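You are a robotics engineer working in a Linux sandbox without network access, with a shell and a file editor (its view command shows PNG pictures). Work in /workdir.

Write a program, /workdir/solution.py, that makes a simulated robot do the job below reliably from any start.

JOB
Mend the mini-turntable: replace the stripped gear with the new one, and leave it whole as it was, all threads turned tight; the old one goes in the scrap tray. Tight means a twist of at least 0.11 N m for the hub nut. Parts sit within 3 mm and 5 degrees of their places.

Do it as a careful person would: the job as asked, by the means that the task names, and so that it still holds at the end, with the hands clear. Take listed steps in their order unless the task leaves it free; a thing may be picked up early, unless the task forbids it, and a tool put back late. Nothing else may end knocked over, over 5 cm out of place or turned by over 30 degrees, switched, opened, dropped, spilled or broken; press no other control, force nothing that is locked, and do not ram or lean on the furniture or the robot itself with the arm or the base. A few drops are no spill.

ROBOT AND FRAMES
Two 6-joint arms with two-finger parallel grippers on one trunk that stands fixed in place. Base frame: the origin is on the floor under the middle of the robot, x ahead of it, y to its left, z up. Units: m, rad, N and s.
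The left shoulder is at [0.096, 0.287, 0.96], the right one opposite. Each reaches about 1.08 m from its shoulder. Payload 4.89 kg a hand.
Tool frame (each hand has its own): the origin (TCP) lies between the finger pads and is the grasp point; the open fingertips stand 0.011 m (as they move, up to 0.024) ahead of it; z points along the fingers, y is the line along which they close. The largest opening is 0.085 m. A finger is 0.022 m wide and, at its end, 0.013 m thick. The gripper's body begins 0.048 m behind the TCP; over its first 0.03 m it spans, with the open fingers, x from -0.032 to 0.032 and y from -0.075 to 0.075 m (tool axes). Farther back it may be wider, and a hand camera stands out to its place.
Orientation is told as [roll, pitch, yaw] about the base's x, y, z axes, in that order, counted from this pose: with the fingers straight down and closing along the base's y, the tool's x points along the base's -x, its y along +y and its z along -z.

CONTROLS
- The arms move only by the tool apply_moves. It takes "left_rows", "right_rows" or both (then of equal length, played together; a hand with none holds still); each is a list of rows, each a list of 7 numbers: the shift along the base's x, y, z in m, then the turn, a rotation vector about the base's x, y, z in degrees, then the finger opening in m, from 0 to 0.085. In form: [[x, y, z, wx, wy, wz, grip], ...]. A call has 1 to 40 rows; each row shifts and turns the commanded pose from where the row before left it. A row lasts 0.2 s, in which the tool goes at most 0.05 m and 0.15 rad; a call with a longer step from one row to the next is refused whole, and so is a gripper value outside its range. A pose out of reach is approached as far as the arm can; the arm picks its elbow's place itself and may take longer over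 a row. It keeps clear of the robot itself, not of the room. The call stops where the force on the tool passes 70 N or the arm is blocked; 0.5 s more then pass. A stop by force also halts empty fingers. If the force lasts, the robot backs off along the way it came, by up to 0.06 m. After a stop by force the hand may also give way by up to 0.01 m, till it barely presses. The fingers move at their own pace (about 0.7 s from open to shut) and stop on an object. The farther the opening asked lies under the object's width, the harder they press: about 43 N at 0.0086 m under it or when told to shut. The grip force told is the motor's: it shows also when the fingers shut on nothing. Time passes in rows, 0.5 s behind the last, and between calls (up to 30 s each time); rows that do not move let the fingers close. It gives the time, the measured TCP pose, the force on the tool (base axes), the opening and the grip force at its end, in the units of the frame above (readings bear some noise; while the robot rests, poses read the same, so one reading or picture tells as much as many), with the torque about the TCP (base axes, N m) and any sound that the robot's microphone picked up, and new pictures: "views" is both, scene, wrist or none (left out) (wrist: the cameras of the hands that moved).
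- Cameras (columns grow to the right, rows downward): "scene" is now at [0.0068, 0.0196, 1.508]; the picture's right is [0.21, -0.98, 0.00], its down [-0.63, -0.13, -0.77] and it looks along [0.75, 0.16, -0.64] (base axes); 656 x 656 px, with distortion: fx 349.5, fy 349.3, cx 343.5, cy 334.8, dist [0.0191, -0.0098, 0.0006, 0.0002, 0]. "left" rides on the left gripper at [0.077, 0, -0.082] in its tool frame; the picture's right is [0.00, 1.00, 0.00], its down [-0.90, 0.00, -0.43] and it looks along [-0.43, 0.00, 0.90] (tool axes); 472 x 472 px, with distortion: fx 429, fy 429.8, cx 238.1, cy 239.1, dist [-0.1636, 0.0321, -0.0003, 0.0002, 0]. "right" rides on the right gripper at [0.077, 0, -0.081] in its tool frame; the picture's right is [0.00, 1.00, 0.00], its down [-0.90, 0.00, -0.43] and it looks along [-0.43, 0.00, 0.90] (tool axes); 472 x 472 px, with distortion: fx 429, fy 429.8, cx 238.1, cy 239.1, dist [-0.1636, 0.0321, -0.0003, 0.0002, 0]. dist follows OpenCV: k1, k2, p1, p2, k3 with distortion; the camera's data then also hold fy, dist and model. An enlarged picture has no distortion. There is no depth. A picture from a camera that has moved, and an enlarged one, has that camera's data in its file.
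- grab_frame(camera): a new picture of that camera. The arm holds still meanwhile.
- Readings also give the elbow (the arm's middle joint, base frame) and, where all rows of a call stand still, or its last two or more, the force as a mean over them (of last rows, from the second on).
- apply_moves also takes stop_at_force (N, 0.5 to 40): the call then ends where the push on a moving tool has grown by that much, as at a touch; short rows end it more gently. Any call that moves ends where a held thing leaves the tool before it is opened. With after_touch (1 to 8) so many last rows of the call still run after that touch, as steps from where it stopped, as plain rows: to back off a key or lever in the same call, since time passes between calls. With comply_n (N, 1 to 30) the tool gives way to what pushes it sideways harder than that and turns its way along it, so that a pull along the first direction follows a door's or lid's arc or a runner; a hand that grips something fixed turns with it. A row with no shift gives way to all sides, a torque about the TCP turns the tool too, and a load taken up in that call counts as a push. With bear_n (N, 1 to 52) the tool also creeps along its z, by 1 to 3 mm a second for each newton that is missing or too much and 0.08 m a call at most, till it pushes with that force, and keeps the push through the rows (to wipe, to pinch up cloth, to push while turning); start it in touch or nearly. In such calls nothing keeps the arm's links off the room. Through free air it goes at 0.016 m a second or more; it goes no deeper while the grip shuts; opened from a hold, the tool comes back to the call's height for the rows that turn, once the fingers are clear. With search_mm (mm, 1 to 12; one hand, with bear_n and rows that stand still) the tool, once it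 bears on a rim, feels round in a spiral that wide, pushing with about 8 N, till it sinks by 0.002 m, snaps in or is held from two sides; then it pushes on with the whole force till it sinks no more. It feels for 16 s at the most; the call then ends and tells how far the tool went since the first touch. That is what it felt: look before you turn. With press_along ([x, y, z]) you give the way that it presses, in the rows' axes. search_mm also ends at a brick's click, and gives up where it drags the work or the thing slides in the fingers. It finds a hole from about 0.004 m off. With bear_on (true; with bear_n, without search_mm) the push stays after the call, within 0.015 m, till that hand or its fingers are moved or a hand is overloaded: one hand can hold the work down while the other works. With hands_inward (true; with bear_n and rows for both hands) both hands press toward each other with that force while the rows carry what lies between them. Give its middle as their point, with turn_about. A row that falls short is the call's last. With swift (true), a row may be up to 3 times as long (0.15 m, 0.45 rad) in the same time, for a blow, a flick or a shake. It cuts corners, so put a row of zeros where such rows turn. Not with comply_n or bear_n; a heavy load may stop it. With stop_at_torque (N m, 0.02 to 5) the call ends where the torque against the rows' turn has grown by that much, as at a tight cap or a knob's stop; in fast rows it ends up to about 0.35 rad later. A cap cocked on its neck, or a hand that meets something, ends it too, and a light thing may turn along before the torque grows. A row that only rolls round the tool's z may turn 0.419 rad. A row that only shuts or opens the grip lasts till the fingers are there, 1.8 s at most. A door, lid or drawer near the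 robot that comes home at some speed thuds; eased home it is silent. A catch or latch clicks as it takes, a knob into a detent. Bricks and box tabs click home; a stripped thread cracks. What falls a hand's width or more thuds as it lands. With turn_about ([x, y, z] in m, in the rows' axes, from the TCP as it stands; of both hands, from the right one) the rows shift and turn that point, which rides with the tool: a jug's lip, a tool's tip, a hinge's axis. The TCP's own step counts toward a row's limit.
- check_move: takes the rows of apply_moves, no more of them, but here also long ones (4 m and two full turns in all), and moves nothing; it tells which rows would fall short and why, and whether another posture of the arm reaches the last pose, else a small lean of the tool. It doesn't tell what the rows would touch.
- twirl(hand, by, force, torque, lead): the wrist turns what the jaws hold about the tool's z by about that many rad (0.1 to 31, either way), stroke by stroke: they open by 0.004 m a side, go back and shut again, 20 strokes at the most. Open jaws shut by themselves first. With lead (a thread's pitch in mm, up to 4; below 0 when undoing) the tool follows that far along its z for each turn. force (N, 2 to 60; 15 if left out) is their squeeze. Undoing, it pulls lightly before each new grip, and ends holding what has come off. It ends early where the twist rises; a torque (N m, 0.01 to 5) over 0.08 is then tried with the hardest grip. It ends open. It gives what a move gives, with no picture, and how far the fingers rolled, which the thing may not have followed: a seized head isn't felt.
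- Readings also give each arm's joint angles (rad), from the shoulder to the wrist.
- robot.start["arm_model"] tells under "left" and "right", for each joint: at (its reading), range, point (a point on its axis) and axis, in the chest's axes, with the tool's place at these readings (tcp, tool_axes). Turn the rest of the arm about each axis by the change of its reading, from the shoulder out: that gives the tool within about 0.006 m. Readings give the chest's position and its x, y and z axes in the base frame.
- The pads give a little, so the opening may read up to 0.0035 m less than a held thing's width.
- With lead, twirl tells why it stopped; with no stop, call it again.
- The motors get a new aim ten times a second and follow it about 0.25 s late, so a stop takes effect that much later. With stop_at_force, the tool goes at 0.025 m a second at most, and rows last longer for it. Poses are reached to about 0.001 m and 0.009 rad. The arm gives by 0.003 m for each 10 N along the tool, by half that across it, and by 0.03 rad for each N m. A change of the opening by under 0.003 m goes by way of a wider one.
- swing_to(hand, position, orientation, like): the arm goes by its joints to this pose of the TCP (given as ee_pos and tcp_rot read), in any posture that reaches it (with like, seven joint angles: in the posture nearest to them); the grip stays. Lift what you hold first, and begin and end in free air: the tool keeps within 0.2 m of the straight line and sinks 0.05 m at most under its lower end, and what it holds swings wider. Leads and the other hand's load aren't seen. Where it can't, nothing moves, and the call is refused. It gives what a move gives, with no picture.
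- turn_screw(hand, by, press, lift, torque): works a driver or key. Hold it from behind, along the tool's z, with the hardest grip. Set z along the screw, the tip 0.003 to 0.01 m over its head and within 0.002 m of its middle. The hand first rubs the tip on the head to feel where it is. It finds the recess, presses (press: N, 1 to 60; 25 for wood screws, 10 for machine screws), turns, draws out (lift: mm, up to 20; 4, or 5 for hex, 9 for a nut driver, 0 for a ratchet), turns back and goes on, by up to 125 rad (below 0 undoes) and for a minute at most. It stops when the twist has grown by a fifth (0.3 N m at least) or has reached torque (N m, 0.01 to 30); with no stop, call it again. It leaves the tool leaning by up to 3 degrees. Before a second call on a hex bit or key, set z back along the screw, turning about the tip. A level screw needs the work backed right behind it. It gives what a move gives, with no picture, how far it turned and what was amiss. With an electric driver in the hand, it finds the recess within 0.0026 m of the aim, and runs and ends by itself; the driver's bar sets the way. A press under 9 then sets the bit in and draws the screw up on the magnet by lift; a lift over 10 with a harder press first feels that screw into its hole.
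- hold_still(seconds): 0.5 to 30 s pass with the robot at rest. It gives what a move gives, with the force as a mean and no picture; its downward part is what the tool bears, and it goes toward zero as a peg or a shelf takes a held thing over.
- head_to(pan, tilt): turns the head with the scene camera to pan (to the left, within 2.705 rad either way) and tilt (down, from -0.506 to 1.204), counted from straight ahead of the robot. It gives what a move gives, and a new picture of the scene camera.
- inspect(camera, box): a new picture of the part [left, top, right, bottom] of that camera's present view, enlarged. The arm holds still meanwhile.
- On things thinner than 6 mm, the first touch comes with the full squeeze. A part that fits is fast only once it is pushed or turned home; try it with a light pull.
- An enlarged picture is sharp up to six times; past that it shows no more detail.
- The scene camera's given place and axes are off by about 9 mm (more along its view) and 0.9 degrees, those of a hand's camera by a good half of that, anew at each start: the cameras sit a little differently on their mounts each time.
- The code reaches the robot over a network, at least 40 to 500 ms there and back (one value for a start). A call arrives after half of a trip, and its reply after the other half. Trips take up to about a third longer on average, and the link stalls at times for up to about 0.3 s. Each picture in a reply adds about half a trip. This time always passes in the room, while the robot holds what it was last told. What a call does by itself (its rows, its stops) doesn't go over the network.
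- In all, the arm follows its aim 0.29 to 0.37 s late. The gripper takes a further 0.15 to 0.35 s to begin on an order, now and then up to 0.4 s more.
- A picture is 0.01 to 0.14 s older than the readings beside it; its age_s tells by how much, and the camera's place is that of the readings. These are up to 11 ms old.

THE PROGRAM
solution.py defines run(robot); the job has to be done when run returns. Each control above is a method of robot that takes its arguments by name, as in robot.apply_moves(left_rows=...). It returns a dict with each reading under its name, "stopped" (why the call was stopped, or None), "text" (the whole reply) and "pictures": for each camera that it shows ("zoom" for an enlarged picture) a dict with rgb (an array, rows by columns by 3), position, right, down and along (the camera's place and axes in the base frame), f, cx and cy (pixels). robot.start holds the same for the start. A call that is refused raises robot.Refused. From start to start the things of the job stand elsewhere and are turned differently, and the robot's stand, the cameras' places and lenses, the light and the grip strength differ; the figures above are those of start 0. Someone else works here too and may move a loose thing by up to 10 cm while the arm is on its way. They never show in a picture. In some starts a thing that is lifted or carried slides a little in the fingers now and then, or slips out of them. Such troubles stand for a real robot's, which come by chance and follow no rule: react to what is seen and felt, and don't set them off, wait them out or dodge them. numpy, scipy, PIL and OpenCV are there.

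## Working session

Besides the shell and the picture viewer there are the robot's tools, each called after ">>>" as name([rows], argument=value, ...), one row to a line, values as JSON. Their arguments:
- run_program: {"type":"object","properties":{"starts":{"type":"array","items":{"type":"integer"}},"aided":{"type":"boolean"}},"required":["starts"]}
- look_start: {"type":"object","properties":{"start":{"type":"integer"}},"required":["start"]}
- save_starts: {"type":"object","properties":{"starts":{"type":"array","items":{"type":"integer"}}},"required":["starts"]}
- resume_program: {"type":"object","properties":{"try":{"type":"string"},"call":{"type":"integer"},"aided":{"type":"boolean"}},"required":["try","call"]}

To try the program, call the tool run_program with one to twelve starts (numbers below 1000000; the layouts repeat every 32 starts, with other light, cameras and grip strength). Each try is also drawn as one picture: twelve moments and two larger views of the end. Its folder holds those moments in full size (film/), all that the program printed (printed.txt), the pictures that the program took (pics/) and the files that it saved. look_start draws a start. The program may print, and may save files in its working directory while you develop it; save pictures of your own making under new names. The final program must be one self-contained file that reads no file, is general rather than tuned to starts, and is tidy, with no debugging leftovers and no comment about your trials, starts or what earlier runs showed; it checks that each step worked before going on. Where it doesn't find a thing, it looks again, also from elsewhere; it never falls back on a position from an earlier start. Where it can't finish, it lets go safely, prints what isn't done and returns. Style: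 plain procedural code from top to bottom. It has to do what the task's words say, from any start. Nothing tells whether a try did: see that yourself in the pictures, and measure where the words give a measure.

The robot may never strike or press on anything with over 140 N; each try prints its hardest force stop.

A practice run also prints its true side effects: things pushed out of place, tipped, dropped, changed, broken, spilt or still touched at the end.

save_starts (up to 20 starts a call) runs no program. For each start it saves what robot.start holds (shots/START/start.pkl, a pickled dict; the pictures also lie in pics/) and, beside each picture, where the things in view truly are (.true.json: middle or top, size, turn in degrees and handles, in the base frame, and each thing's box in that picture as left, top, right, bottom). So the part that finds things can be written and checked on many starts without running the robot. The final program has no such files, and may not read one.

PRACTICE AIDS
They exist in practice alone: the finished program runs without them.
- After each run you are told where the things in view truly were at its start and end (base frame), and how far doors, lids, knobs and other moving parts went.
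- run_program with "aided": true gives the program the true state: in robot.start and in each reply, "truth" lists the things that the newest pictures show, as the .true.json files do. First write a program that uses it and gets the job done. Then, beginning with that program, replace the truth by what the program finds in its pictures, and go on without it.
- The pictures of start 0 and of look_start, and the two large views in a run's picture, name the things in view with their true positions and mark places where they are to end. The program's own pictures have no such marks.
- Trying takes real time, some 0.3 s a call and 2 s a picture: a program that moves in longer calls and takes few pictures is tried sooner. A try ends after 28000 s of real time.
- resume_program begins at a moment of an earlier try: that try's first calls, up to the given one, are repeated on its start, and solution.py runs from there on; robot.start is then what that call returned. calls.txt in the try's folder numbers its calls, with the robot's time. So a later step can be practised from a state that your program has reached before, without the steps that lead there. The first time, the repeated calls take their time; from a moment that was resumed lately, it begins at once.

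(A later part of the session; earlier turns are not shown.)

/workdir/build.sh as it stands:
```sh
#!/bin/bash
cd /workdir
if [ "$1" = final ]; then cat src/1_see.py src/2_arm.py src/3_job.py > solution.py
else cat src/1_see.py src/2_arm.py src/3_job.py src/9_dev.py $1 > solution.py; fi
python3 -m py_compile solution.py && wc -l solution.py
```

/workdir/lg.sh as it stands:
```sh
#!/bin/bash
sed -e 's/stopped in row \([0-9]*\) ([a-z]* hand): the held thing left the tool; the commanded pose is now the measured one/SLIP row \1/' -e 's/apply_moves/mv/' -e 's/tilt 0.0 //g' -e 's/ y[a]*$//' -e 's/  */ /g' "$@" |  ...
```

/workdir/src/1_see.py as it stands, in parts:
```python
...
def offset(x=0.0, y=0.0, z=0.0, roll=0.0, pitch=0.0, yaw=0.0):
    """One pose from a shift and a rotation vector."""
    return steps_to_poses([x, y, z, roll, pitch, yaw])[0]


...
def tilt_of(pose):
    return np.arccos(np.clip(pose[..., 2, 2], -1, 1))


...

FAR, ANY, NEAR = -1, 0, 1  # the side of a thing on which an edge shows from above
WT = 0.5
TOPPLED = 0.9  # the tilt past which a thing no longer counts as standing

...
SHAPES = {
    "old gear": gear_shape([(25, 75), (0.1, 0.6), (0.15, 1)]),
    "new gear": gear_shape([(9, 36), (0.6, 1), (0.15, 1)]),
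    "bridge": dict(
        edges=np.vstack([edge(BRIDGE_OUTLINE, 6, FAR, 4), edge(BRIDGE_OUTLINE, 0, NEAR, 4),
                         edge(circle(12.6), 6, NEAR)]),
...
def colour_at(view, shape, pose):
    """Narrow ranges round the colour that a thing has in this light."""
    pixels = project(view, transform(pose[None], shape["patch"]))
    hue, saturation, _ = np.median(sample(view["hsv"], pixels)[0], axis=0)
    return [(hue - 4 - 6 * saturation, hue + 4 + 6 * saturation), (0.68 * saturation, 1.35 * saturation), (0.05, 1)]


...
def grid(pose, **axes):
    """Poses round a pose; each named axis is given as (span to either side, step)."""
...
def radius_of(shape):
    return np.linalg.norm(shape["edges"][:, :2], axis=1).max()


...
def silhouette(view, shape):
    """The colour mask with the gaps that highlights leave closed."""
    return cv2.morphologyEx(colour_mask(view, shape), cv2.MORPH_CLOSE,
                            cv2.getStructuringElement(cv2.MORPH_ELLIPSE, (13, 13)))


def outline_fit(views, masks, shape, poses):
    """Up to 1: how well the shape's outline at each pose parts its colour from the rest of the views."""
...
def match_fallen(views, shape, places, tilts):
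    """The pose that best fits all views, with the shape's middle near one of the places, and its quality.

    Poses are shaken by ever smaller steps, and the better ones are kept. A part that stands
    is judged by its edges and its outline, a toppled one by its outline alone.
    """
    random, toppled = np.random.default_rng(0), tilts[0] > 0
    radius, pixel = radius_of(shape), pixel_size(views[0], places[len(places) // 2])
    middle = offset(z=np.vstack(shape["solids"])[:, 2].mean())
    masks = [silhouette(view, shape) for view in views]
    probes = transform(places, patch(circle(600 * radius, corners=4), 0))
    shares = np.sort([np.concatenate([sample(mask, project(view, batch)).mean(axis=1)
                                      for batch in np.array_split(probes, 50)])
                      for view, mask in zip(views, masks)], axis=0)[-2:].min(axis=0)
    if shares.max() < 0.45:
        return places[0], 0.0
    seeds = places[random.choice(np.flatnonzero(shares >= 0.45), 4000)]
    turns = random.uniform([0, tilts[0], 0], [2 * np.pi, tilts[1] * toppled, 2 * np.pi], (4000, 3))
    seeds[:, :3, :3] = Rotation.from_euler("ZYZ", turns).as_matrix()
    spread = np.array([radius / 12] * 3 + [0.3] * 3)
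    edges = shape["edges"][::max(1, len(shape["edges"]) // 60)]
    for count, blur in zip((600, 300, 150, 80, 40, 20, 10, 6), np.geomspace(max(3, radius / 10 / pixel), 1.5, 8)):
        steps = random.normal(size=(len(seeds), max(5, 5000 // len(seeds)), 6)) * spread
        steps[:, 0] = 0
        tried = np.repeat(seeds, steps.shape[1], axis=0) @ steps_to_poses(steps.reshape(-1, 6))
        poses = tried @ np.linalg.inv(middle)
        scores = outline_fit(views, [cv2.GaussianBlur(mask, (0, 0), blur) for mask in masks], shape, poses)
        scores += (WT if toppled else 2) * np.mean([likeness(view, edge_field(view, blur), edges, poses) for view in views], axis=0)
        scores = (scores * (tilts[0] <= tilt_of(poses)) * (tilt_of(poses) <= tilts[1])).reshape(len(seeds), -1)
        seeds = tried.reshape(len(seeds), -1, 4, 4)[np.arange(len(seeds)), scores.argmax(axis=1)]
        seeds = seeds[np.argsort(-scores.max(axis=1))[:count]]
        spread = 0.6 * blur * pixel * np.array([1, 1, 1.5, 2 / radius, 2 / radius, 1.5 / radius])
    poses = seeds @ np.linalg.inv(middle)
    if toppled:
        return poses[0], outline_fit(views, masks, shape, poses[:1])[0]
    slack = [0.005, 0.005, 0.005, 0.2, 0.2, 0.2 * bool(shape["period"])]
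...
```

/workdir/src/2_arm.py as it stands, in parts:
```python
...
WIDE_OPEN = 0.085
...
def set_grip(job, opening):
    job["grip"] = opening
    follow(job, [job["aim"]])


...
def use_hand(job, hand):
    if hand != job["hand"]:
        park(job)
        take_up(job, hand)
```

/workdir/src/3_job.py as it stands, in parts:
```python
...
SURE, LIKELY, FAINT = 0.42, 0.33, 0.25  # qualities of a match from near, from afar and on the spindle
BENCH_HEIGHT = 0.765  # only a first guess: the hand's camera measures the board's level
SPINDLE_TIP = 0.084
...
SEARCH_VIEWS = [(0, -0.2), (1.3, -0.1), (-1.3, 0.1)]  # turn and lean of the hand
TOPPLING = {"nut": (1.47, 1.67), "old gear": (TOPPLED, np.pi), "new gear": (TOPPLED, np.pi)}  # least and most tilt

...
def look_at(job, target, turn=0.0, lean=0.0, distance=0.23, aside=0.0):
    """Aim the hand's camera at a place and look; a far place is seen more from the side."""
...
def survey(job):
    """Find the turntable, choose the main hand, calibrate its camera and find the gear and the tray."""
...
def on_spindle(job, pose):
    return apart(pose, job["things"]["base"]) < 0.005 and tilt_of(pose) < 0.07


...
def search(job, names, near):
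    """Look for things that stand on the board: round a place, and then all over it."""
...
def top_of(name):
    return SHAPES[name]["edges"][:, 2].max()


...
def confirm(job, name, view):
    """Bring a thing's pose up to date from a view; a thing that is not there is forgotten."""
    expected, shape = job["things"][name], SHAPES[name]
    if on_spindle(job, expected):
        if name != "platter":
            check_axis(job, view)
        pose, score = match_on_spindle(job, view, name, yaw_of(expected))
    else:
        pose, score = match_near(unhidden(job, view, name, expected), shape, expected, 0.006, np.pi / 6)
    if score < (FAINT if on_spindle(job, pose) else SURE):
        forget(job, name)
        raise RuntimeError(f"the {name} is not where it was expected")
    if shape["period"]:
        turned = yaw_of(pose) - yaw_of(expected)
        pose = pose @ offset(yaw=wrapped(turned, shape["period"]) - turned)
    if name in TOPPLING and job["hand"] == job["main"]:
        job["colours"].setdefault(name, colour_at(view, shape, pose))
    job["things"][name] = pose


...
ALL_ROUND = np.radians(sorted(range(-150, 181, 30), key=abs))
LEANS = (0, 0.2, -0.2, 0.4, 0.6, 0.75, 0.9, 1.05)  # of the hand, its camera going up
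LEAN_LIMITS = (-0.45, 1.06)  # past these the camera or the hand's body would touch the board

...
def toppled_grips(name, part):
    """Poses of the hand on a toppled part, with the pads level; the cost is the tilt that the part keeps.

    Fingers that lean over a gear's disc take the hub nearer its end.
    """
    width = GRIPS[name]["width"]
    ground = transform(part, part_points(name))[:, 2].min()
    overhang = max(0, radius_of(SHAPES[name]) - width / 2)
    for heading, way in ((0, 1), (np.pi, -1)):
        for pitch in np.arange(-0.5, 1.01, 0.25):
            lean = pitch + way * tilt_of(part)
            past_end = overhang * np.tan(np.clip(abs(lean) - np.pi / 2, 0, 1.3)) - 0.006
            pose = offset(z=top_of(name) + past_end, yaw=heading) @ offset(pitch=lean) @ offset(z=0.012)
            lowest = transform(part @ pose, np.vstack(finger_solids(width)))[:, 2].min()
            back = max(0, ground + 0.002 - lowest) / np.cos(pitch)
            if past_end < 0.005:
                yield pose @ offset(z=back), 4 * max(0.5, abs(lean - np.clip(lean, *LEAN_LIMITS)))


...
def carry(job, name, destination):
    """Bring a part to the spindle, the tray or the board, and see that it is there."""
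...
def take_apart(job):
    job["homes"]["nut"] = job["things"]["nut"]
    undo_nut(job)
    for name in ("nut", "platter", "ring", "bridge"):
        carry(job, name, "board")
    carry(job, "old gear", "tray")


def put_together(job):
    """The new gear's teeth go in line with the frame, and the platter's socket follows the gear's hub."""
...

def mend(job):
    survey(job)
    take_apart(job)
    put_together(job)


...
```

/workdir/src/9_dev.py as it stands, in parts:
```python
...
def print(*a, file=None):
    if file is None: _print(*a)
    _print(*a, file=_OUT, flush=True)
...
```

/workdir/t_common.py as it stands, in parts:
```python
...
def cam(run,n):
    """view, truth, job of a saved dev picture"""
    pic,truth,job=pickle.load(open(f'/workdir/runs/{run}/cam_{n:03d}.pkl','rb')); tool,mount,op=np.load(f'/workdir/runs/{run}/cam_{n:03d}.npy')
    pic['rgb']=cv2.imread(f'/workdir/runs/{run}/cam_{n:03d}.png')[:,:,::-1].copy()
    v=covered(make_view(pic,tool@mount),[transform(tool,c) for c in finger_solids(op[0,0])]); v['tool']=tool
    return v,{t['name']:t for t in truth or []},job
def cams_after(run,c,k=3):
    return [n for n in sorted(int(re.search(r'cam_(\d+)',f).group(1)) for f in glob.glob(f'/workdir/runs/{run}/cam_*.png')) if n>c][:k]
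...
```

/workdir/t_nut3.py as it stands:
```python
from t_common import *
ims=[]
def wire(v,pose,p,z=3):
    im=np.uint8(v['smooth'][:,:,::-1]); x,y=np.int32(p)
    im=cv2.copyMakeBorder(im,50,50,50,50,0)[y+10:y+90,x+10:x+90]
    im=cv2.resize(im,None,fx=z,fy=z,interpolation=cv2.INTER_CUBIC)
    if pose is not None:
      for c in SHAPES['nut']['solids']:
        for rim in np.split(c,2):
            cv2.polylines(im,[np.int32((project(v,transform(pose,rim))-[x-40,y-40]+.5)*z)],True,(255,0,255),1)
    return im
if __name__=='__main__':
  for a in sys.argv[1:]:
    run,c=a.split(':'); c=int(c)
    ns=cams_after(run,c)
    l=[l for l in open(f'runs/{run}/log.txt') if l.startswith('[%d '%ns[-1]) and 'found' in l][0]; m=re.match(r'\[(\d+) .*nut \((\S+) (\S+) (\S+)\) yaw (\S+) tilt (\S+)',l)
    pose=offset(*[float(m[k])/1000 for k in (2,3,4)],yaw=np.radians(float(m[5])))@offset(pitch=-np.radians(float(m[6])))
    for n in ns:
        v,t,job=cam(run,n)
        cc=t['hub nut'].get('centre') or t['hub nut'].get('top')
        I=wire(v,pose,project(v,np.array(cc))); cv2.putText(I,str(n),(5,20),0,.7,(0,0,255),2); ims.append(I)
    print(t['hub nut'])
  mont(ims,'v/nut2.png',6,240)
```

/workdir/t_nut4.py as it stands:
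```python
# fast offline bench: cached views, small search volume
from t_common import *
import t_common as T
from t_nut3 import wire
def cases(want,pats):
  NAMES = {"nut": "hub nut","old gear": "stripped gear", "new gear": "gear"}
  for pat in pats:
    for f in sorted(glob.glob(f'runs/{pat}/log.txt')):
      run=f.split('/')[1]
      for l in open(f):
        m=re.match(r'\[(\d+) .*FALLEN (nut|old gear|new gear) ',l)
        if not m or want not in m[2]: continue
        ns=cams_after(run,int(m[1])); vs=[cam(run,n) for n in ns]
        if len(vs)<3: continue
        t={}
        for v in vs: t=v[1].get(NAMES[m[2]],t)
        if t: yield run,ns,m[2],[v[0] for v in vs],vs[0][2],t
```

View /workdir/v/nut_0.3.png

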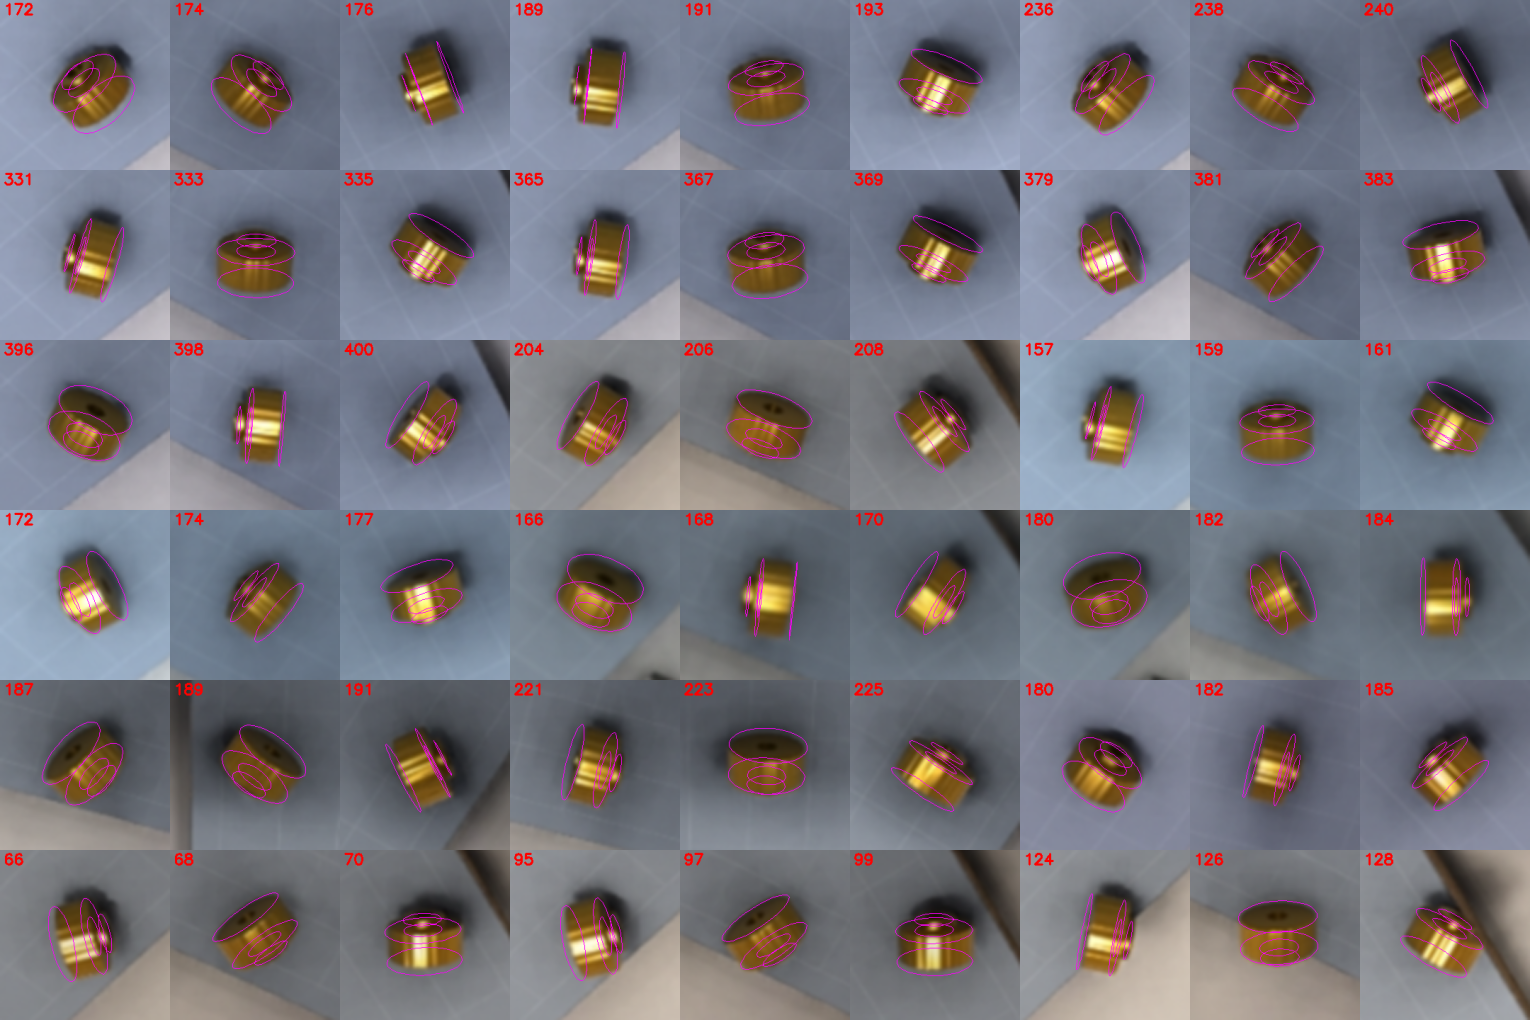

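```bash
cd /workdir && sed -i 's/^WT = 0.5$//; s/(WT if toppled else 2)/(0.3 if toppled else 2)/' src/1_see.py && python3 - <<'EOF'
s=open('/workdir/src/1_see.py').read().replace('''shows from above

TOPPLED''','''shows from above
TOPPLED'''); open('/workdir/src/1_see.py','w').write(s)
EOF
cat > t_nut7.py <<'EOF'
from t_nut4 import *
def test(run,ns,name,views,job,t,tag=''):
    centre=offset(*job['lost at'][:2,3],job['level']+0.035)
    col=job.get('colours',{}).get(name)
    if col is None:
        ls=[l for l in open(f'runs/{run}/log.txt') if re.match(r'\[(\d+) .*confirm %s True'%name,l)]
        if not ls: return
        m=re.match(r'\[(\d+) .*True \((\S+) (\S+) (\S+)\) yaw (\S+)',ls[0])
        col=colour_at(cam(run,int(m[1]))[0],SHAPES[name],offset(*[float(m[k])/1000 for k in (2,3,4)],yaw=np.radians(float(m[5]))))
    shape=dict(SHAPES[name],colour=col); step=max(0.003, radius_of(shape) / 8); places=grid(centre,x=(.12,step),y=(.12,step),z=(.048,step))
    masks=[silhouette(v,shape) for v in views]; out=[]
    for tilts in ((0,TOPPLED),TOPPLING[name]):
        p,s=match_fallen(views,shape,places,tilts); mid=(p@offset(z=top_of(name)/2))[:3,3]
        out.append('s %.2f o %.2f tilt %3.0f miss %3.0f'%(s,outline_fit(views,masks,shape,p[None])[0],np.degrees(tilt_of(p)),1000*np.linalg.norm(mid-t.get('centre',0))))
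    print(tag,run,ns[0],name,'true',t.get('tilt'),'|',' | '.join(out),flush=True)
if sys.argv[1]=='0':
    for c in cases('nut',['024_start1[237]','024_start[347]','023_start13','022_*']):
        if c[0]=='024_start12' and c[1][0] in (204,221,347,364,365,331,275,293): continue
        test(*c)
else:
    for c in cases('gear',['022_*']): test(*c)
    last=None
    for c in cases('gear',['024_*']):
        k=0 if c[0]!=last else k+1; last=c[0]
        if k<2: test(*c)
    for run in ('024_start17','024_start3','024_start4','024_start12'):
        c=list(next(cases('gear',[run]))); c[2]='nut'; c[5]={}; c[4]['colours']=cam(run,cams_after(run,0,999)[-1])[2]['colours']; test(*c,tag='NEG')
EOF
(timeout 570 python3 t_nut7.py 0 > v/a.txt 2>&1 &  timeout 570 python3 t_nut7.py 1 > v/b.txt 2>&1; wait); cat v/a.txt v/b.txt
```

```text
 024_start12 172 nut true 90 | s 0.50 o 0.63 tilt  23 miss   3 | s 0.81 o 0.81 tilt  91 miss   1
 024_start12 189 nut true 90 | s 0.51 o 0.67 tilt  17 miss   4 | s 0.84 o 0.84 tilt  85 miss   1
 024_start12 236 nut true 90 | s 0.47 o 0.58 tilt  25 miss   4 | s 0.80 o 0.80 tilt  88 miss   1
 024_start12 255 nut true 0 | s 0.91 o 0.81 tilt   4 miss   1 | s 0.73 o 0.73 tilt  85 miss   4
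 024_start12 314 nut true 0 | s 0.91 o 0.75 tilt   2 miss   1 | s 0.68 o 0.68 tilt  84 miss   3
 024_start12 379 nut true 90 | s 0.54 o 0.67 tilt  21 miss   4 | s 0.80 o 0.80 tilt  86 miss   1
 024_start12 396 nut true 90 | s 0.54 o 0.56 tilt  24 miss   4 | s 0.78 o 0.78 tilt  84 miss   2
 024_start12 413 nut true 0 | s 0.90 o 0.78 tilt   1 miss   1 | s 0.66 o 0.66 tilt  85 miss   3
 024_start13 168 nut true 0 | s 0.91 o 0.80 tilt   1 miss   0 | s 0.70 o 0.70 tilt  86 miss   3
 024_start13 185 nut true 0 | s 0.92 o 0.79 tilt   3 miss   0 | s 0.68 o 0.68 tilt  84 miss   3
 024_start13 204 nut true 90 | s 0.40 o 0.65 tilt  11 miss   4 | s 0.86 o 0.86 tilt  84 miss   1
 024_start17 157 nut true 90 | s 0.00 o 0.65 tilt  59 miss   4 | s 0.77 o 0.77 tilt  86 miss   2
 024_start17 172 nut true 90 | s 0.56 o 0.60 tilt  22 miss   4 | s 0.76 o 0.76 tilt  84 miss   2
 024_start3 166 nut true 90 | s 0.54 o 0.56 tilt  26 miss   4 | s 0.81 o 0.81 tilt  85 miss   1
 024_start3 180 nut true 90 | s 0.50 o 0.51 tilt  26 miss   4 | s 0.81 o 0.81 tilt  84 miss   1
 024_start3 197 nut true 0 | s 0.90 o 0.80 tilt   4 miss   1 | s 0.75 o 0.75 tilt  84 miss   3
 024_start4 169 nut true 0 | s 0.91 o 0.97 tilt   1 miss   0 | s 0.65 o 0.65 tilt  96 miss   5
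 024_start4 187 nut true 90 | s 0.26 o 0.62 tilt  32 miss   5 | s 0.82 o 0.82 tilt  86 miss   2
 024_start4 204 nut true 180 | s 0.89 o 0.94 tilt  11 miss   2 | s 0.62 o 0.62 tilt  84 miss   7
 022_start11 141 new gear true 0 | s 0.56 o 0.98 tilt   0 miss   0 | s 0.99 o 0.99 tilt 174 miss  24
 022_start12 108 old gear true 0 | s 0.44 o 0.85 tilt   0 miss   2 | s 0.91 o 0.91 tilt 163 miss  23
 022_start12 127 old gear true 0 | s 0.45 o 0.86 tilt   0 miss   2 | s 0.84 o 0.84 tilt 171 miss  25
 022_start16 97 old gear true 25 | s 0.62 o 0.79 tilt  25 miss   1 | s 0.83 o 0.83 tilt  52 miss   5
 022_start16 107 old gear true 25 | s 0.58 o 0.73 tilt  25 miss   1 | s 0.89 o 0.89 tilt 142 miss  22
 022_start16 117 old gear true 25 | s 0.00 o 0.00 tilt   0 miss  94 | s 0.00 o 0.00 tilt   0 miss  94
 022_start16 127 old gear true 25 | s 0.00 o 0.01 tilt  55 miss  19 | s 0.56 o 0.56 tilt  79 miss  15
 022_start16 137 old gear true 25 | s 0.00 o 0.00 tilt   0 miss  66 | s 0.00 o 0.00 tilt   0 miss  66
 022_start16 147 old gear true 25 | s 0.57 o 0.76 tilt  25 miss   1 | s 0.89 o 0.89 tilt 141 miss  23
 022_start16 179 old gear true 12 | s 0.61 o 0.90 tilt  12 miss   2 | s 0.96 o 0.96 tilt 152 miss  24
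 022_start16 189 old gear true 12 | s 0.00 o 0.00 tilt   0 miss 140 | s 0.00 o 0.00 tilt   0 miss 140
 022_start17 106 new gear true 122 | s 0.00 o 0.00 tilt   0 miss 232 | s 0.00 o 0.00 tilt   0 miss 232
 022_start17 150 new gear true 122 | s 0.00 o 0.00 tilt   0 miss 232 | s 0.00 o 0.00 tilt   0 miss 232
 022_start17 194 new gear true 122 | s 0.00 o 0.00 tilt   0 miss 232 | s 0.00 o 0.00 tilt   0 miss 232
 022_start17 236 new gear true 122 | s 0.00 o 0.00 tilt   0 miss 232 | s 0.00 o 0.00 tilt   0 miss 232
 022_start17 279 new gear true 122 | s 0.00 o 0.00 tilt   0 miss 232 | s 0.00 o 0.00 tilt   0 miss 232
 022_start17 320 new gear true 122 | s 0.00 o 0.00 tilt   0 miss 232 | s 0.00 o 0.00 tilt   0 miss 232
 022_start17 363 new gear true 122 | s 0.00 o 0.00 tilt   0 miss 232 | s 0.00 o 0.00 tilt   0 miss 232
 022_start17 405 new gear true 122 | s 0.00 o 0.00 tilt   0 miss 232 | s 0.00 o 0.00 tilt   0 miss 232
 022_start17 446 new gear true 122 | s 0.00 o 0.00 tilt   0 miss 232 | s 0.00 o 0.00 tilt   0 miss 232
 022_start25 158 new gear true 123 | s 0.11 o 0.60 tilt  51 miss   4 | s 0.92 o 0.92 tilt 125 miss   2
 022_start25 199 new gear true 123 | s 0.14 o 0.55 tilt  46 miss   3 | s 0.90 o 0.90 tilt 127 miss   1
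 022_start25 242 new gear true 123 | s 0.10 o 0.63 tilt  51 miss   4 | s 0.90 o 0.90 tilt 127 miss   1
 022_start25 282 new gear true 123 | s 0.14 o 0.61 tilt  47 miss   5 | s 0.91 o 0.91 tilt 127 miss   1
 022_start25 324 new gear true 123 | s 0.12 o 0.54 tilt  45 miss   4 | s 0.93 o 0.93 tilt 126 miss   1
 022_start25 369 new gear true 123 | s 0.13 o 0.61 tilt  52 miss   3 | s 0.95 o 0.95 tilt 126 miss   1
 022_start25 411 new gear true 123 | s 0.10 o 0.60 tilt  49 miss   5 | s 0.94 o 0.94 tilt 127 miss   1
 022_start25 455 new gear true 123 | s 0.11 o 0.58 tilt  47 miss   4 | s 0.93 o 0.93 tilt 125 miss   1
 022_start6 107 old gear true 3 | s 0.38 o 0.89 tilt   3 miss   2 | s 0.96 o 0.96 tilt 175 miss  24
 022_start6 123 old gear true 3 | s 0.45 o 0.94 tilt   3 miss   2 | s 0.93 o 0.93 tilt 173 miss  24
 022_start6 133 old gear true 3 | s 0.18 o 0.21 tilt  51 miss  87 | s 0.54 o 0.54 tilt 112 miss 101
 022_start6 141 old gear true 3 | s 0.29 o 0.38 tilt  50 miss  87 | s 0.67 o 0.67 tilt 107 miss 101
 022_start6 149 old gear true 3 | s 0.44 o 0.93 tilt   3 miss   2 | s 0.92 o 0.92 tilt 175 miss  24
 022_start6 159 old gear true 3 | s 0.17 o 0.28 tilt  52 miss  85 | s 0.53 o 0.53 tilt 115 miss  97
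```

```bash
cd /workdir && python3 - <<'EOF'
def sub(path, old, new, n=1):
    s=open(path).read(); assert s.count(old)==n, (s.count(old), old); open(path,'w').write(s.replace(old,new))
S,A,J='src/1_see.py','src/2_arm.py','src/3_job.py'
sub(J,'''TOPPLING = {"nut": (1.47, 1.67), "old gear": (TOPPLED, np.pi), "new gear": (TOPPLED, np.pi)}  # least and most tilt''',
'''
# The parts that can topple: the quality of their match if they stand, and the range of their tilt if not.
TOPPLING = {"nut": (0.68, (1.47, 1.67)), "old gear": (LIKELY, (TOPPLED, np.pi)), "new gear": (LIKELY, (TOPPLED, np.pi))}''')
sub(J,'''        masks = [silhouette(view, shape) for view in views]
        if score < LIKELY or score < 0.65 and outline_fit(views, masks, shape, pose[None])[0] < 0.75:
            pose, score = match_fallen(views, shape, places, TOPPLING[name])
            score *= score > 0.75
''','''        standing, tilts = TOPPLING[name]
        masks = [silhouette(view, shape) for view in views]
        if score < standing or outline_fit(views, masks, shape, pose[None])[0] < 0.6:
            pose, score = match_fallen(views, shape, places, tilts)
            score *= score > 0.72
''')
sub(S,'''    Poses are shaken by ever smaller steps, and the better ones are kept. A part that stands
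    is judged by its edges and its outline, a toppled one by its outline alone.''','''    Poses within the range of tilts are shaken by ever smaller steps, and the better ones are kept.
    A part that stands is judged mostly by its edges, a toppled one by its outline.''')
EOF
for s in 13 3 7 4; do echo "=== $s"; ./lg.sh runs/024_start$s/log.txt | sed -n '/CARRY nut board/,$p' | grep -v "any way" | sed 's/; the commanded pose is now the measured one//' | grep -B3 -A3 "blocked\|met something" | cut -c1-170; done
```

```text
=== 13
[158 657s] confirm nut True (686.0 366.9 765.1) yaw 135.1 q[0.9] TRUE [0.686, 0.367] foot 0.765 yaw -13.0 tilt 0
[160 667s] confirm nut True (686.3 367.3 765.1) yaw 135.1 q[0.92] TRUE [0.686, 0.367] foot 0.765 yaw -13.0 tilt 0
[162 673s] mv (679.0 359.8 793.0) yaw -134.8 tilt 60.0 w 40.5 TOUCH [0.2, 0.2, 0.9] aim (678.2 360.2 818.2)
dev the fingers met something on their way down
[165 679s] CARRY nut board
[165 679s] FALLEN nut (686.3 367.3 765.1) yaw 135.1 tilt 0.0
[172 697s] found nut (694.9 371.9 768.2) yaw 29.4 tilt 71.3 TRUE [0.686, 0.367] foot 0.765 yaw -13.0 tilt 0
--
[212 855s] shut left (698.7 380.3 791.0) yaw -125.5 tilt 14.1 w 24.0 33.0
[215 871s] mv (675.1 377.4 786.1) yaw 134.8 tilt 60.8 w 24.0 TOUCH [-0.2, -0.7, -0.9] aim (675.0 378.0 810.4)
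[215 871s] release (682.2 370.3 771.3) yaw 134.8 tilt 29.2 [-0.2, -0.7, -0.9]
[218 877s] mv (630.2 420.3 850.9) yaw 134.8 tilt 60.8 w 40.3 stopped in row 4 (left hand): the arm was blocked [0.2, -0.9, -1.
stopped in row 4 (left hand): the arm was blocked
[221 881s] mv (624.0 423.9 883.8) yaw 134.6 tilt 60.8 w 52.5 stopped in row 3 (left hand): the arm was blocked [-0.3, -0.1, -1
Not done: stopped in row 3 (left hand): the arm was blocked
real 923 s, cpu 152 s, calls 225
=== 3
[209 740s] mv (758.6 368.1 790.2) yaw -14.8 tilt 0.3 w 23.5 TOUCH [-0.3, 0.5, 0.9] aim (757.7 366.9 816.1)
[209 740s] release (756.9 368.6 764.4) yaw 75.2 tilt 0.3 [-0.3, 0.5, 0.9]
[213 744s] confirm nut True (756.2 369.0 765.3) yaw 75.2 q[0.88] TRUE [0.756, 0.369] foot 0.765 yaw -25.0 tilt 0
[214 750s] mv (646.5 480.3 908.0) yaw 130.8 tilt 58.0 w 40.7 stopped in row 23 (left hand): the arm was blocked [-0.7, 0.0, -0
dev stopped in row 23 (left hand): the arm was blocked
[215 751s] CARRY nut board
real 803 s, cpu 136 s, calls 217
=== 7
[192 709s] release (720.9 265.9 772.6) yaw 104.9 tilt 15.3 [0.7, -0.5, 0.7]
[195 714s] FALLEN nut (720.9 265.9 765.7) yaw 104.9 tilt 0.0
[281 1032s] found nut (711.8 265.7 765.2) yaw 104.9 TRUE [0.712, 0.266] foot 0.765 yaw -99.0 tilt 0
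[282 1054s] mv (605.5 376.1 915.4) yaw 126.4 tilt 57.3 w 40.8 stopped in row 28 (left hand): the arm was blocked (forearm on something outside); the commanded pose is now
dev stopped in row 28 (left hand): the arm was blocked (forearm on something outside)
[283 1055s] CARRY nut board
real 1202 s, cpu 262 s, calls 285
=== 4
[155 578s] release (695.0 -225.7 765.8) yaw 149.8 [-0.2, 0.2, 1.3]
[159 582s] confirm nut True (695.4 -225.6 765.0) yaw 149.8 q[0.92] TRUE [0.695, -0.225] foot 0.765 yaw -78.0 tilt 0
[161 585s] confirm nut True (695.2 -225.5 765.0) yaw 149.8 q[0.92] TRUE [0.695, -0.225] foot 0.765 yaw -78.0 tilt 0
[163 590s] mv (684.3 -224.9 825.4) yaw 149.2 tilt 60.8 w 40.1 stopped in row 5 (right hand): the arm was blocked (forearm on something outside); the commanded pose is now
dev the fingers met something on their way down
[166 594s] CARRY nut board
[166 594s] FALLEN nut (695.2 -225.5 765.0) yaw 149.8 tilt 0.0
[173 610s] found nut (695.0 -225.4 764.7) yaw 149.8 TRUE [0.695, -0.225] foot 0.765 yaw -78.0 tilt 0
```

```bash
cd /workdir && grep -h "confirm old gear True" runs/0{17,18,19,20,21,22}_*/log.txt | awk '{z=$8; sub(/\)/,"",z); print z, $0}' | sed -E 's/^([0-9.]+) .*q\[(.*)\] TRUE.*/\1 \2/' | awk '{z=$1; q=$NF; k=(z>780)?"spindle":(z>767.5?"tray":"board"); a[k]=a[k]" "q} END{for(k in a) print k, a[k]}' | while read k rest; do echo $k $(echo $rest | tr ' ' '\n' | sort -n | tr '\n' ' '); done; for n in "new gear" tray nut platter ring bridge; do echo "$n:" $(grep -h "confirm $n True" runs/0{17,18,19,20,21,22,24}_*/log.txt | sed -E 's/.*q\[(.*)\].*/\1/' | awk '{print $NF}' | sort -n | head -12 | tr '\n' ' '); done; grep -h "not where\|confirm .* False" runs/0{17,18,19,20,21}_*/log.txt | cut -c1-150 | head -20; cat x_drop.py
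```

```text
board 0 0 0 0 0 0 0 0 0 0 0 0 0 0 0 0 0 0 0 0 0 0 0 0 0 0 0 0 0 0 0 0 0 0 0 0 0 0 0 0 0 0 0 0 0 0 0 0 0 0 0 0 0 0 0 0 0 0 0 0 0 0 0 0 0 0 0 0 0 0 0 0 0 0 25
new gear: -0.552 -0.527 -0.487 -0.433 -0.425 -0.376 -0.248 -0.234 -0.225 -0.225 -0.197 -0.162
tray: -0.622 -0.09 -0.089 -0.072 0.0 0.024 0.131 0.148
nut: -0.425 -0.425 -0.425 -0.425 -0.425 -0.425 -0.376 -0.376 -0.375 -0.375 -0.375 -0.375
platter: -0.425 -0.425 -0.376 -0.376 -0.375 -0.375 -0.375 -0.375 -0.375 -0.375 -0.332 -0.176
ring: -0.425 -0.425 -0.376 -0.375 -0.374 -0.157 -0.157 -0.105 -0.105 -0.103 0.052 0.052
bridge: -0.426 -0.426 -0.426 -0.376 -0.375 -0.375 -0.327 -0.327 -0.327 -0.321 -0.263 -0.263
[140 438s]   confirm new gear False (516.6 -551.7 764.9) yaw -125.4 tilt 0.0 q[0.0, 0.57]  TRUE [0.517, -0.552] foot 0.765 yaw -156.0 tilt 0
[143 443s]   confirm new gear False (516.8 -551.5 764.9) yaw -96.3 tilt 0.0 q[0.62]  TRUE [0.517, -0.552] foot 0.765 yaw -156.0 tilt 0

# forced drops for practising the recovery
_RND = np.random.default_rng(int(time.time() * 1000) % 100000 + int(np.random.default_rng().integers(1 << 30)))
_DROP = {"armed": False, "n": 0, "p": 0.3, "max": 3}
_follow, _carry_over = follow, carry_over
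def carry_over(job, tool):
    _DROP["armed"] = _DROP["n"] < _DROP["max"] and _RND.random() < _DROP["p"]
    try: _carry_over(job, tool)
    finally: _DROP["armed"] = False
def follow(job, way, **options):
    if _DROP["armed"]:
        near = [k for k, p in enumerate(way) if apart(p @ job["hold"], job["things"]["base"]) < 0.11 + radius_of(SHAPES[job["held"]])]
        if len(near) > 2:
            _DROP["armed"] = False; _DROP["n"] += 1
            k = int(_RND.choice(near))
            poses = [job["aim"], *way[:k + 3]]
            steps = [step_between(a, b) for a, b in zip(poses, poses[1:])]
            wide = GRIPS[job["held"]]["width"] + 0.005
            rows = [np.r_[s[:3], np.degrees(s[3:]), wide if i >= k - 1 else 0].round(6).tolist() for i, s in enumerate(steps)][:40]
            command(job, "apply_moves", **{job["hand"] + "_rows": rows})
            print("FORCED DROP", job["held"], "at %.0f mm from the axis" % (1000 * apart(way[k] @ job["hold"], job["things"]["base"])))
            job["grip"], job["aim"] = wide, hand_pose(job)
            job["lost at"], job["held"] = hand_pose(job) @ job["hold"], None
            raise RuntimeError("it slipped out of the fingers")
    return _follow(job, way, **options)grep: runs/017_*/log.txt: No such file or directory
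grep: runs/018_*/log.txt: No such file or directory
grep: runs/019_*/log.txt: No such file or directory
grep: runs/017_*/log.txt: No such file or directory
grep: runs/018_*/log.txt: No such file or directory
grep: runs/019_*/log.txt: No such file or directory
grep: runs/017_*/log.txt: No such file or directory
grep: runs/018_*/log.txt: No such file or directory
grep: runs/019_*/log.txt: No such file or directory
grep: runs/017_*/log.txt: No such file or directory
grep: runs/018_*/log.txt: No such file or directory
grep: runs/019_*/log.txt: No such file or directory
grep: runs/017_*/log.txt: No such file or directory
grep: runs/018_*/log.txt: No such file or directory
grep: runs/019_*/log.txt: No such file or directory
grep: runs/017_*/log.txt: No such file or directory
grep: runs/018_*/log.txt: No such file or directory
grep: runs/019_*/log.txt: No such file or directory
grep: runs/017_*/log.txt: No such file or directory
grep: runs/018_*/log.txt: No such file or directory
grep: runs/019_*/log.txt: No such file or directory
grep: runs/017_*/log.txt: No such file or directory
grep: runs/018_*/log.txt: No such file or directory
grep: runs/019_*/log.txt: No such file or directory
```

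```bash
cd /workdir && cat > stat_q.py <<'EOF'
import glob,re,sys,collections
Q=collections.defaultdict(list)
for pat in sys.argv[1:]:
  for f in glob.glob(f'runs/{pat}/log.txt'):
    for l in open(f):
        m=re.search(r'confirm (.*) True \(\S+ \S+ (\S+)\).*?q\[([^\]]+)\]',l)
        if m:
            z=float(m[2]); k='spindle' if z>780 else 'tray' if z>767.5 else 'board'
            Q[m[1],k].append(float(m[3].split(',')[-1]))
for k in sorted(Q): v=sorted(Q[k]); print(k,len(v),v[:8],'median',v[len(v)//2])
EOF
python3 stat_q.py '02[0-4]_*'
```

```text
('bridge', 'board') 51 [0.55, 0.55, 0.67, 0.69, 0.71, 0.72, 0.72, 0.73] median 0.78
('bridge', 'spindle') 40 [0.8, 0.85, 0.86, 0.86, 0.87, 0.87, 0.87, 0.87] median 0.89
('bridge', 'tray') 7 [0.59, 0.64, 0.73, 0.75, 0.75, 0.75, 0.79] median 0.75
('new gear', 'board') 98 [0.58, 0.58, 0.58, 0.59, 0.59, 0.6, 0.6, 0.6] median 0.65
('new gear', 'spindle') 17 [0.5, 0.5, 0.53, 0.55, 0.56, 0.57, 0.57, 0.58] median 0.59
('new gear', 'tray') 1 [0.66] median 0.66
('nut', 'board') 78 [0.37, 0.37, 0.41, 0.42, 0.46, 0.81, 0.84, 0.84] median 0.89
('nut', 'spindle') 74 [0.72, 0.76, 0.76, 0.82, 0.84, 0.86, 0.86, 0.87] median 0.89
('old gear', 'board') 33 [0.56, 0.59, 0.61, 0.61, 0.61, 0.61, 0.61, 0.61] median 0.63
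('old gear', 'spindle') 24 [0.38, 0.4, 0.41, 0.46, 0.46, 0.47, 0.47, 0.47] median 0.48
('old gear', 'tray') 18 [0.62, 0.63, 0.63, 0.64, 0.65, 0.66, 0.66, 0.66] median 0.67
('platter', 'board') 43 [0.9, 0.9, 0.9, 0.9, 0.91, 0.91, 0.92, 0.92] median 0.94
('platter', 'spindle') 48 [0.8, 0.82, 0.82, 0.83, 0.83, 0.83, 0.83, 0.83] median 0.9
('platter', 'tray') 1 [0.93] median 0.93
('ring', 'board') 35 [0.84, 0.85, 0.86, 0.86, 0.86, 0.86, 0.86, 0.86] median 0.87
('ring', 'spindle') 37 [0.78, 0.78, 0.78, 0.79, 0.79, 0.8, 0.8, 0.8] median 0.82
('tray', 'board') 8 [0.8, 0.84, 0.85, 0.85, 0.87, 0.89, 0.89, 0.91] median 0.87
```

```bash
cd /workdir && python3 - <<'EOF'
def sub(path, old, new, n=1):
    s=open(path).read(); assert s.count(old)==n, (s.count(old), old); open(path,'w').write(s.replace(old,new))
S,A,J='src/1_see.py','src/2_arm.py','src/3_job.py'
sub(J,'''# The parts that can topple: the quality of their match if they stand, and the range of their tilt if not.
TOPPLING = {"nut": (0.68, (1.47, 1.67)), "old gear": (LIKELY, (TOPPLED, np.pi)), "new gear": (LIKELY, (TOPPLED, np.pi))}''',
'''# The parts that can topple, with the range of the tilt at which they then lie.
TOPPLING = {"nut": (1.47, 1.67), "old gear": (TOPPLED, np.pi), "new gear": (TOPPLED, np.pi)}''')
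sub(J,'''        standing, tilts = TOPPLING[name]
        masks = [silhouette(view, shape) for view in views]
        if score < standing or outline_fit(views, masks, shape, pose[None])[0] < 0.6:
            pose, score = match_fallen(views, shape, places, tilts)
''','''        outline = outline_fit(views, [silhouette(view, shape) for view in views], shape, pose[None])[0]
        if score < (NUT_STANDS if name == "nut" else LIKELY) or outline < 0.6:
            pose, score = match_fallen(views, shape, places, TOPPLING[name])
''')
sub(J,'''BENCH_HEIGHT = 0.765''','''NUT_STANDS = 0.68  # higher, since a nut on its side also looks much like a standing one
BENCH_HEIGHT = 0.765''')
sub(J,'''    if score < (FAINT if on_spindle(job, pose) else SURE):''','''    if score < (FAINT if on_spindle(job, pose) else NUT_STANDS if name == "nut" else SURE):''')
sub(J,'''LEANS = (0, 0.2, -0.2, 0.4, 0.6, 0.75, 0.9, 1.05)''','''LEANS = (0, 0.2, -0.2, 0.4, 0.6, 0.75)''')
sub(J,'''LEAN_LIMITS = (-0.45, 1.06)  # past these the camera or the hand's body would touch the board''','''LEAN_LIMITS = (-0.45, 0.8)  # past these the camera or the wrist comes too near the bench''')
sub(J,'np.arange(-0.5, 1.01, 0.25)','(-0.5, -0.25, 0, 0.25, 0.5, 0.75)')
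sub(J,'''    carry(job, "old gear", "tray")

''','''    carry(job, "old gear", "tray")
    job["tray hand"] = job["hand"]

''')
sub(J,'''def mend(job):
    survey(job)
    take_apart(job)
    put_together(job)
''','''def check_scrap(job):
    """See that the old gear still lies in the tray, and put it back if not."""
    use_hand(job, job["tray hand"])
    set_grip(job, WIDE_OPEN)
    view = look_at(job, job["things"]["old gear"])
    for name in ("tray", "old gear") if view else ():
        try:
            confirm(job, name, view)
        except RuntimeError as trouble:
            print(f"{name}: {trouble}; looking again")
    carry(job, "old gear", "tray")


def mend(job):
    survey(job)
    take_apart(job)
    put_together(job)
    check_scrap(job)
    print("Done: the new gear is in, the hub nut is tight and the old gear lies in the tray.")
''')
EOF
./build.sh x_drop.py
```

```text
1622 solution.py
```

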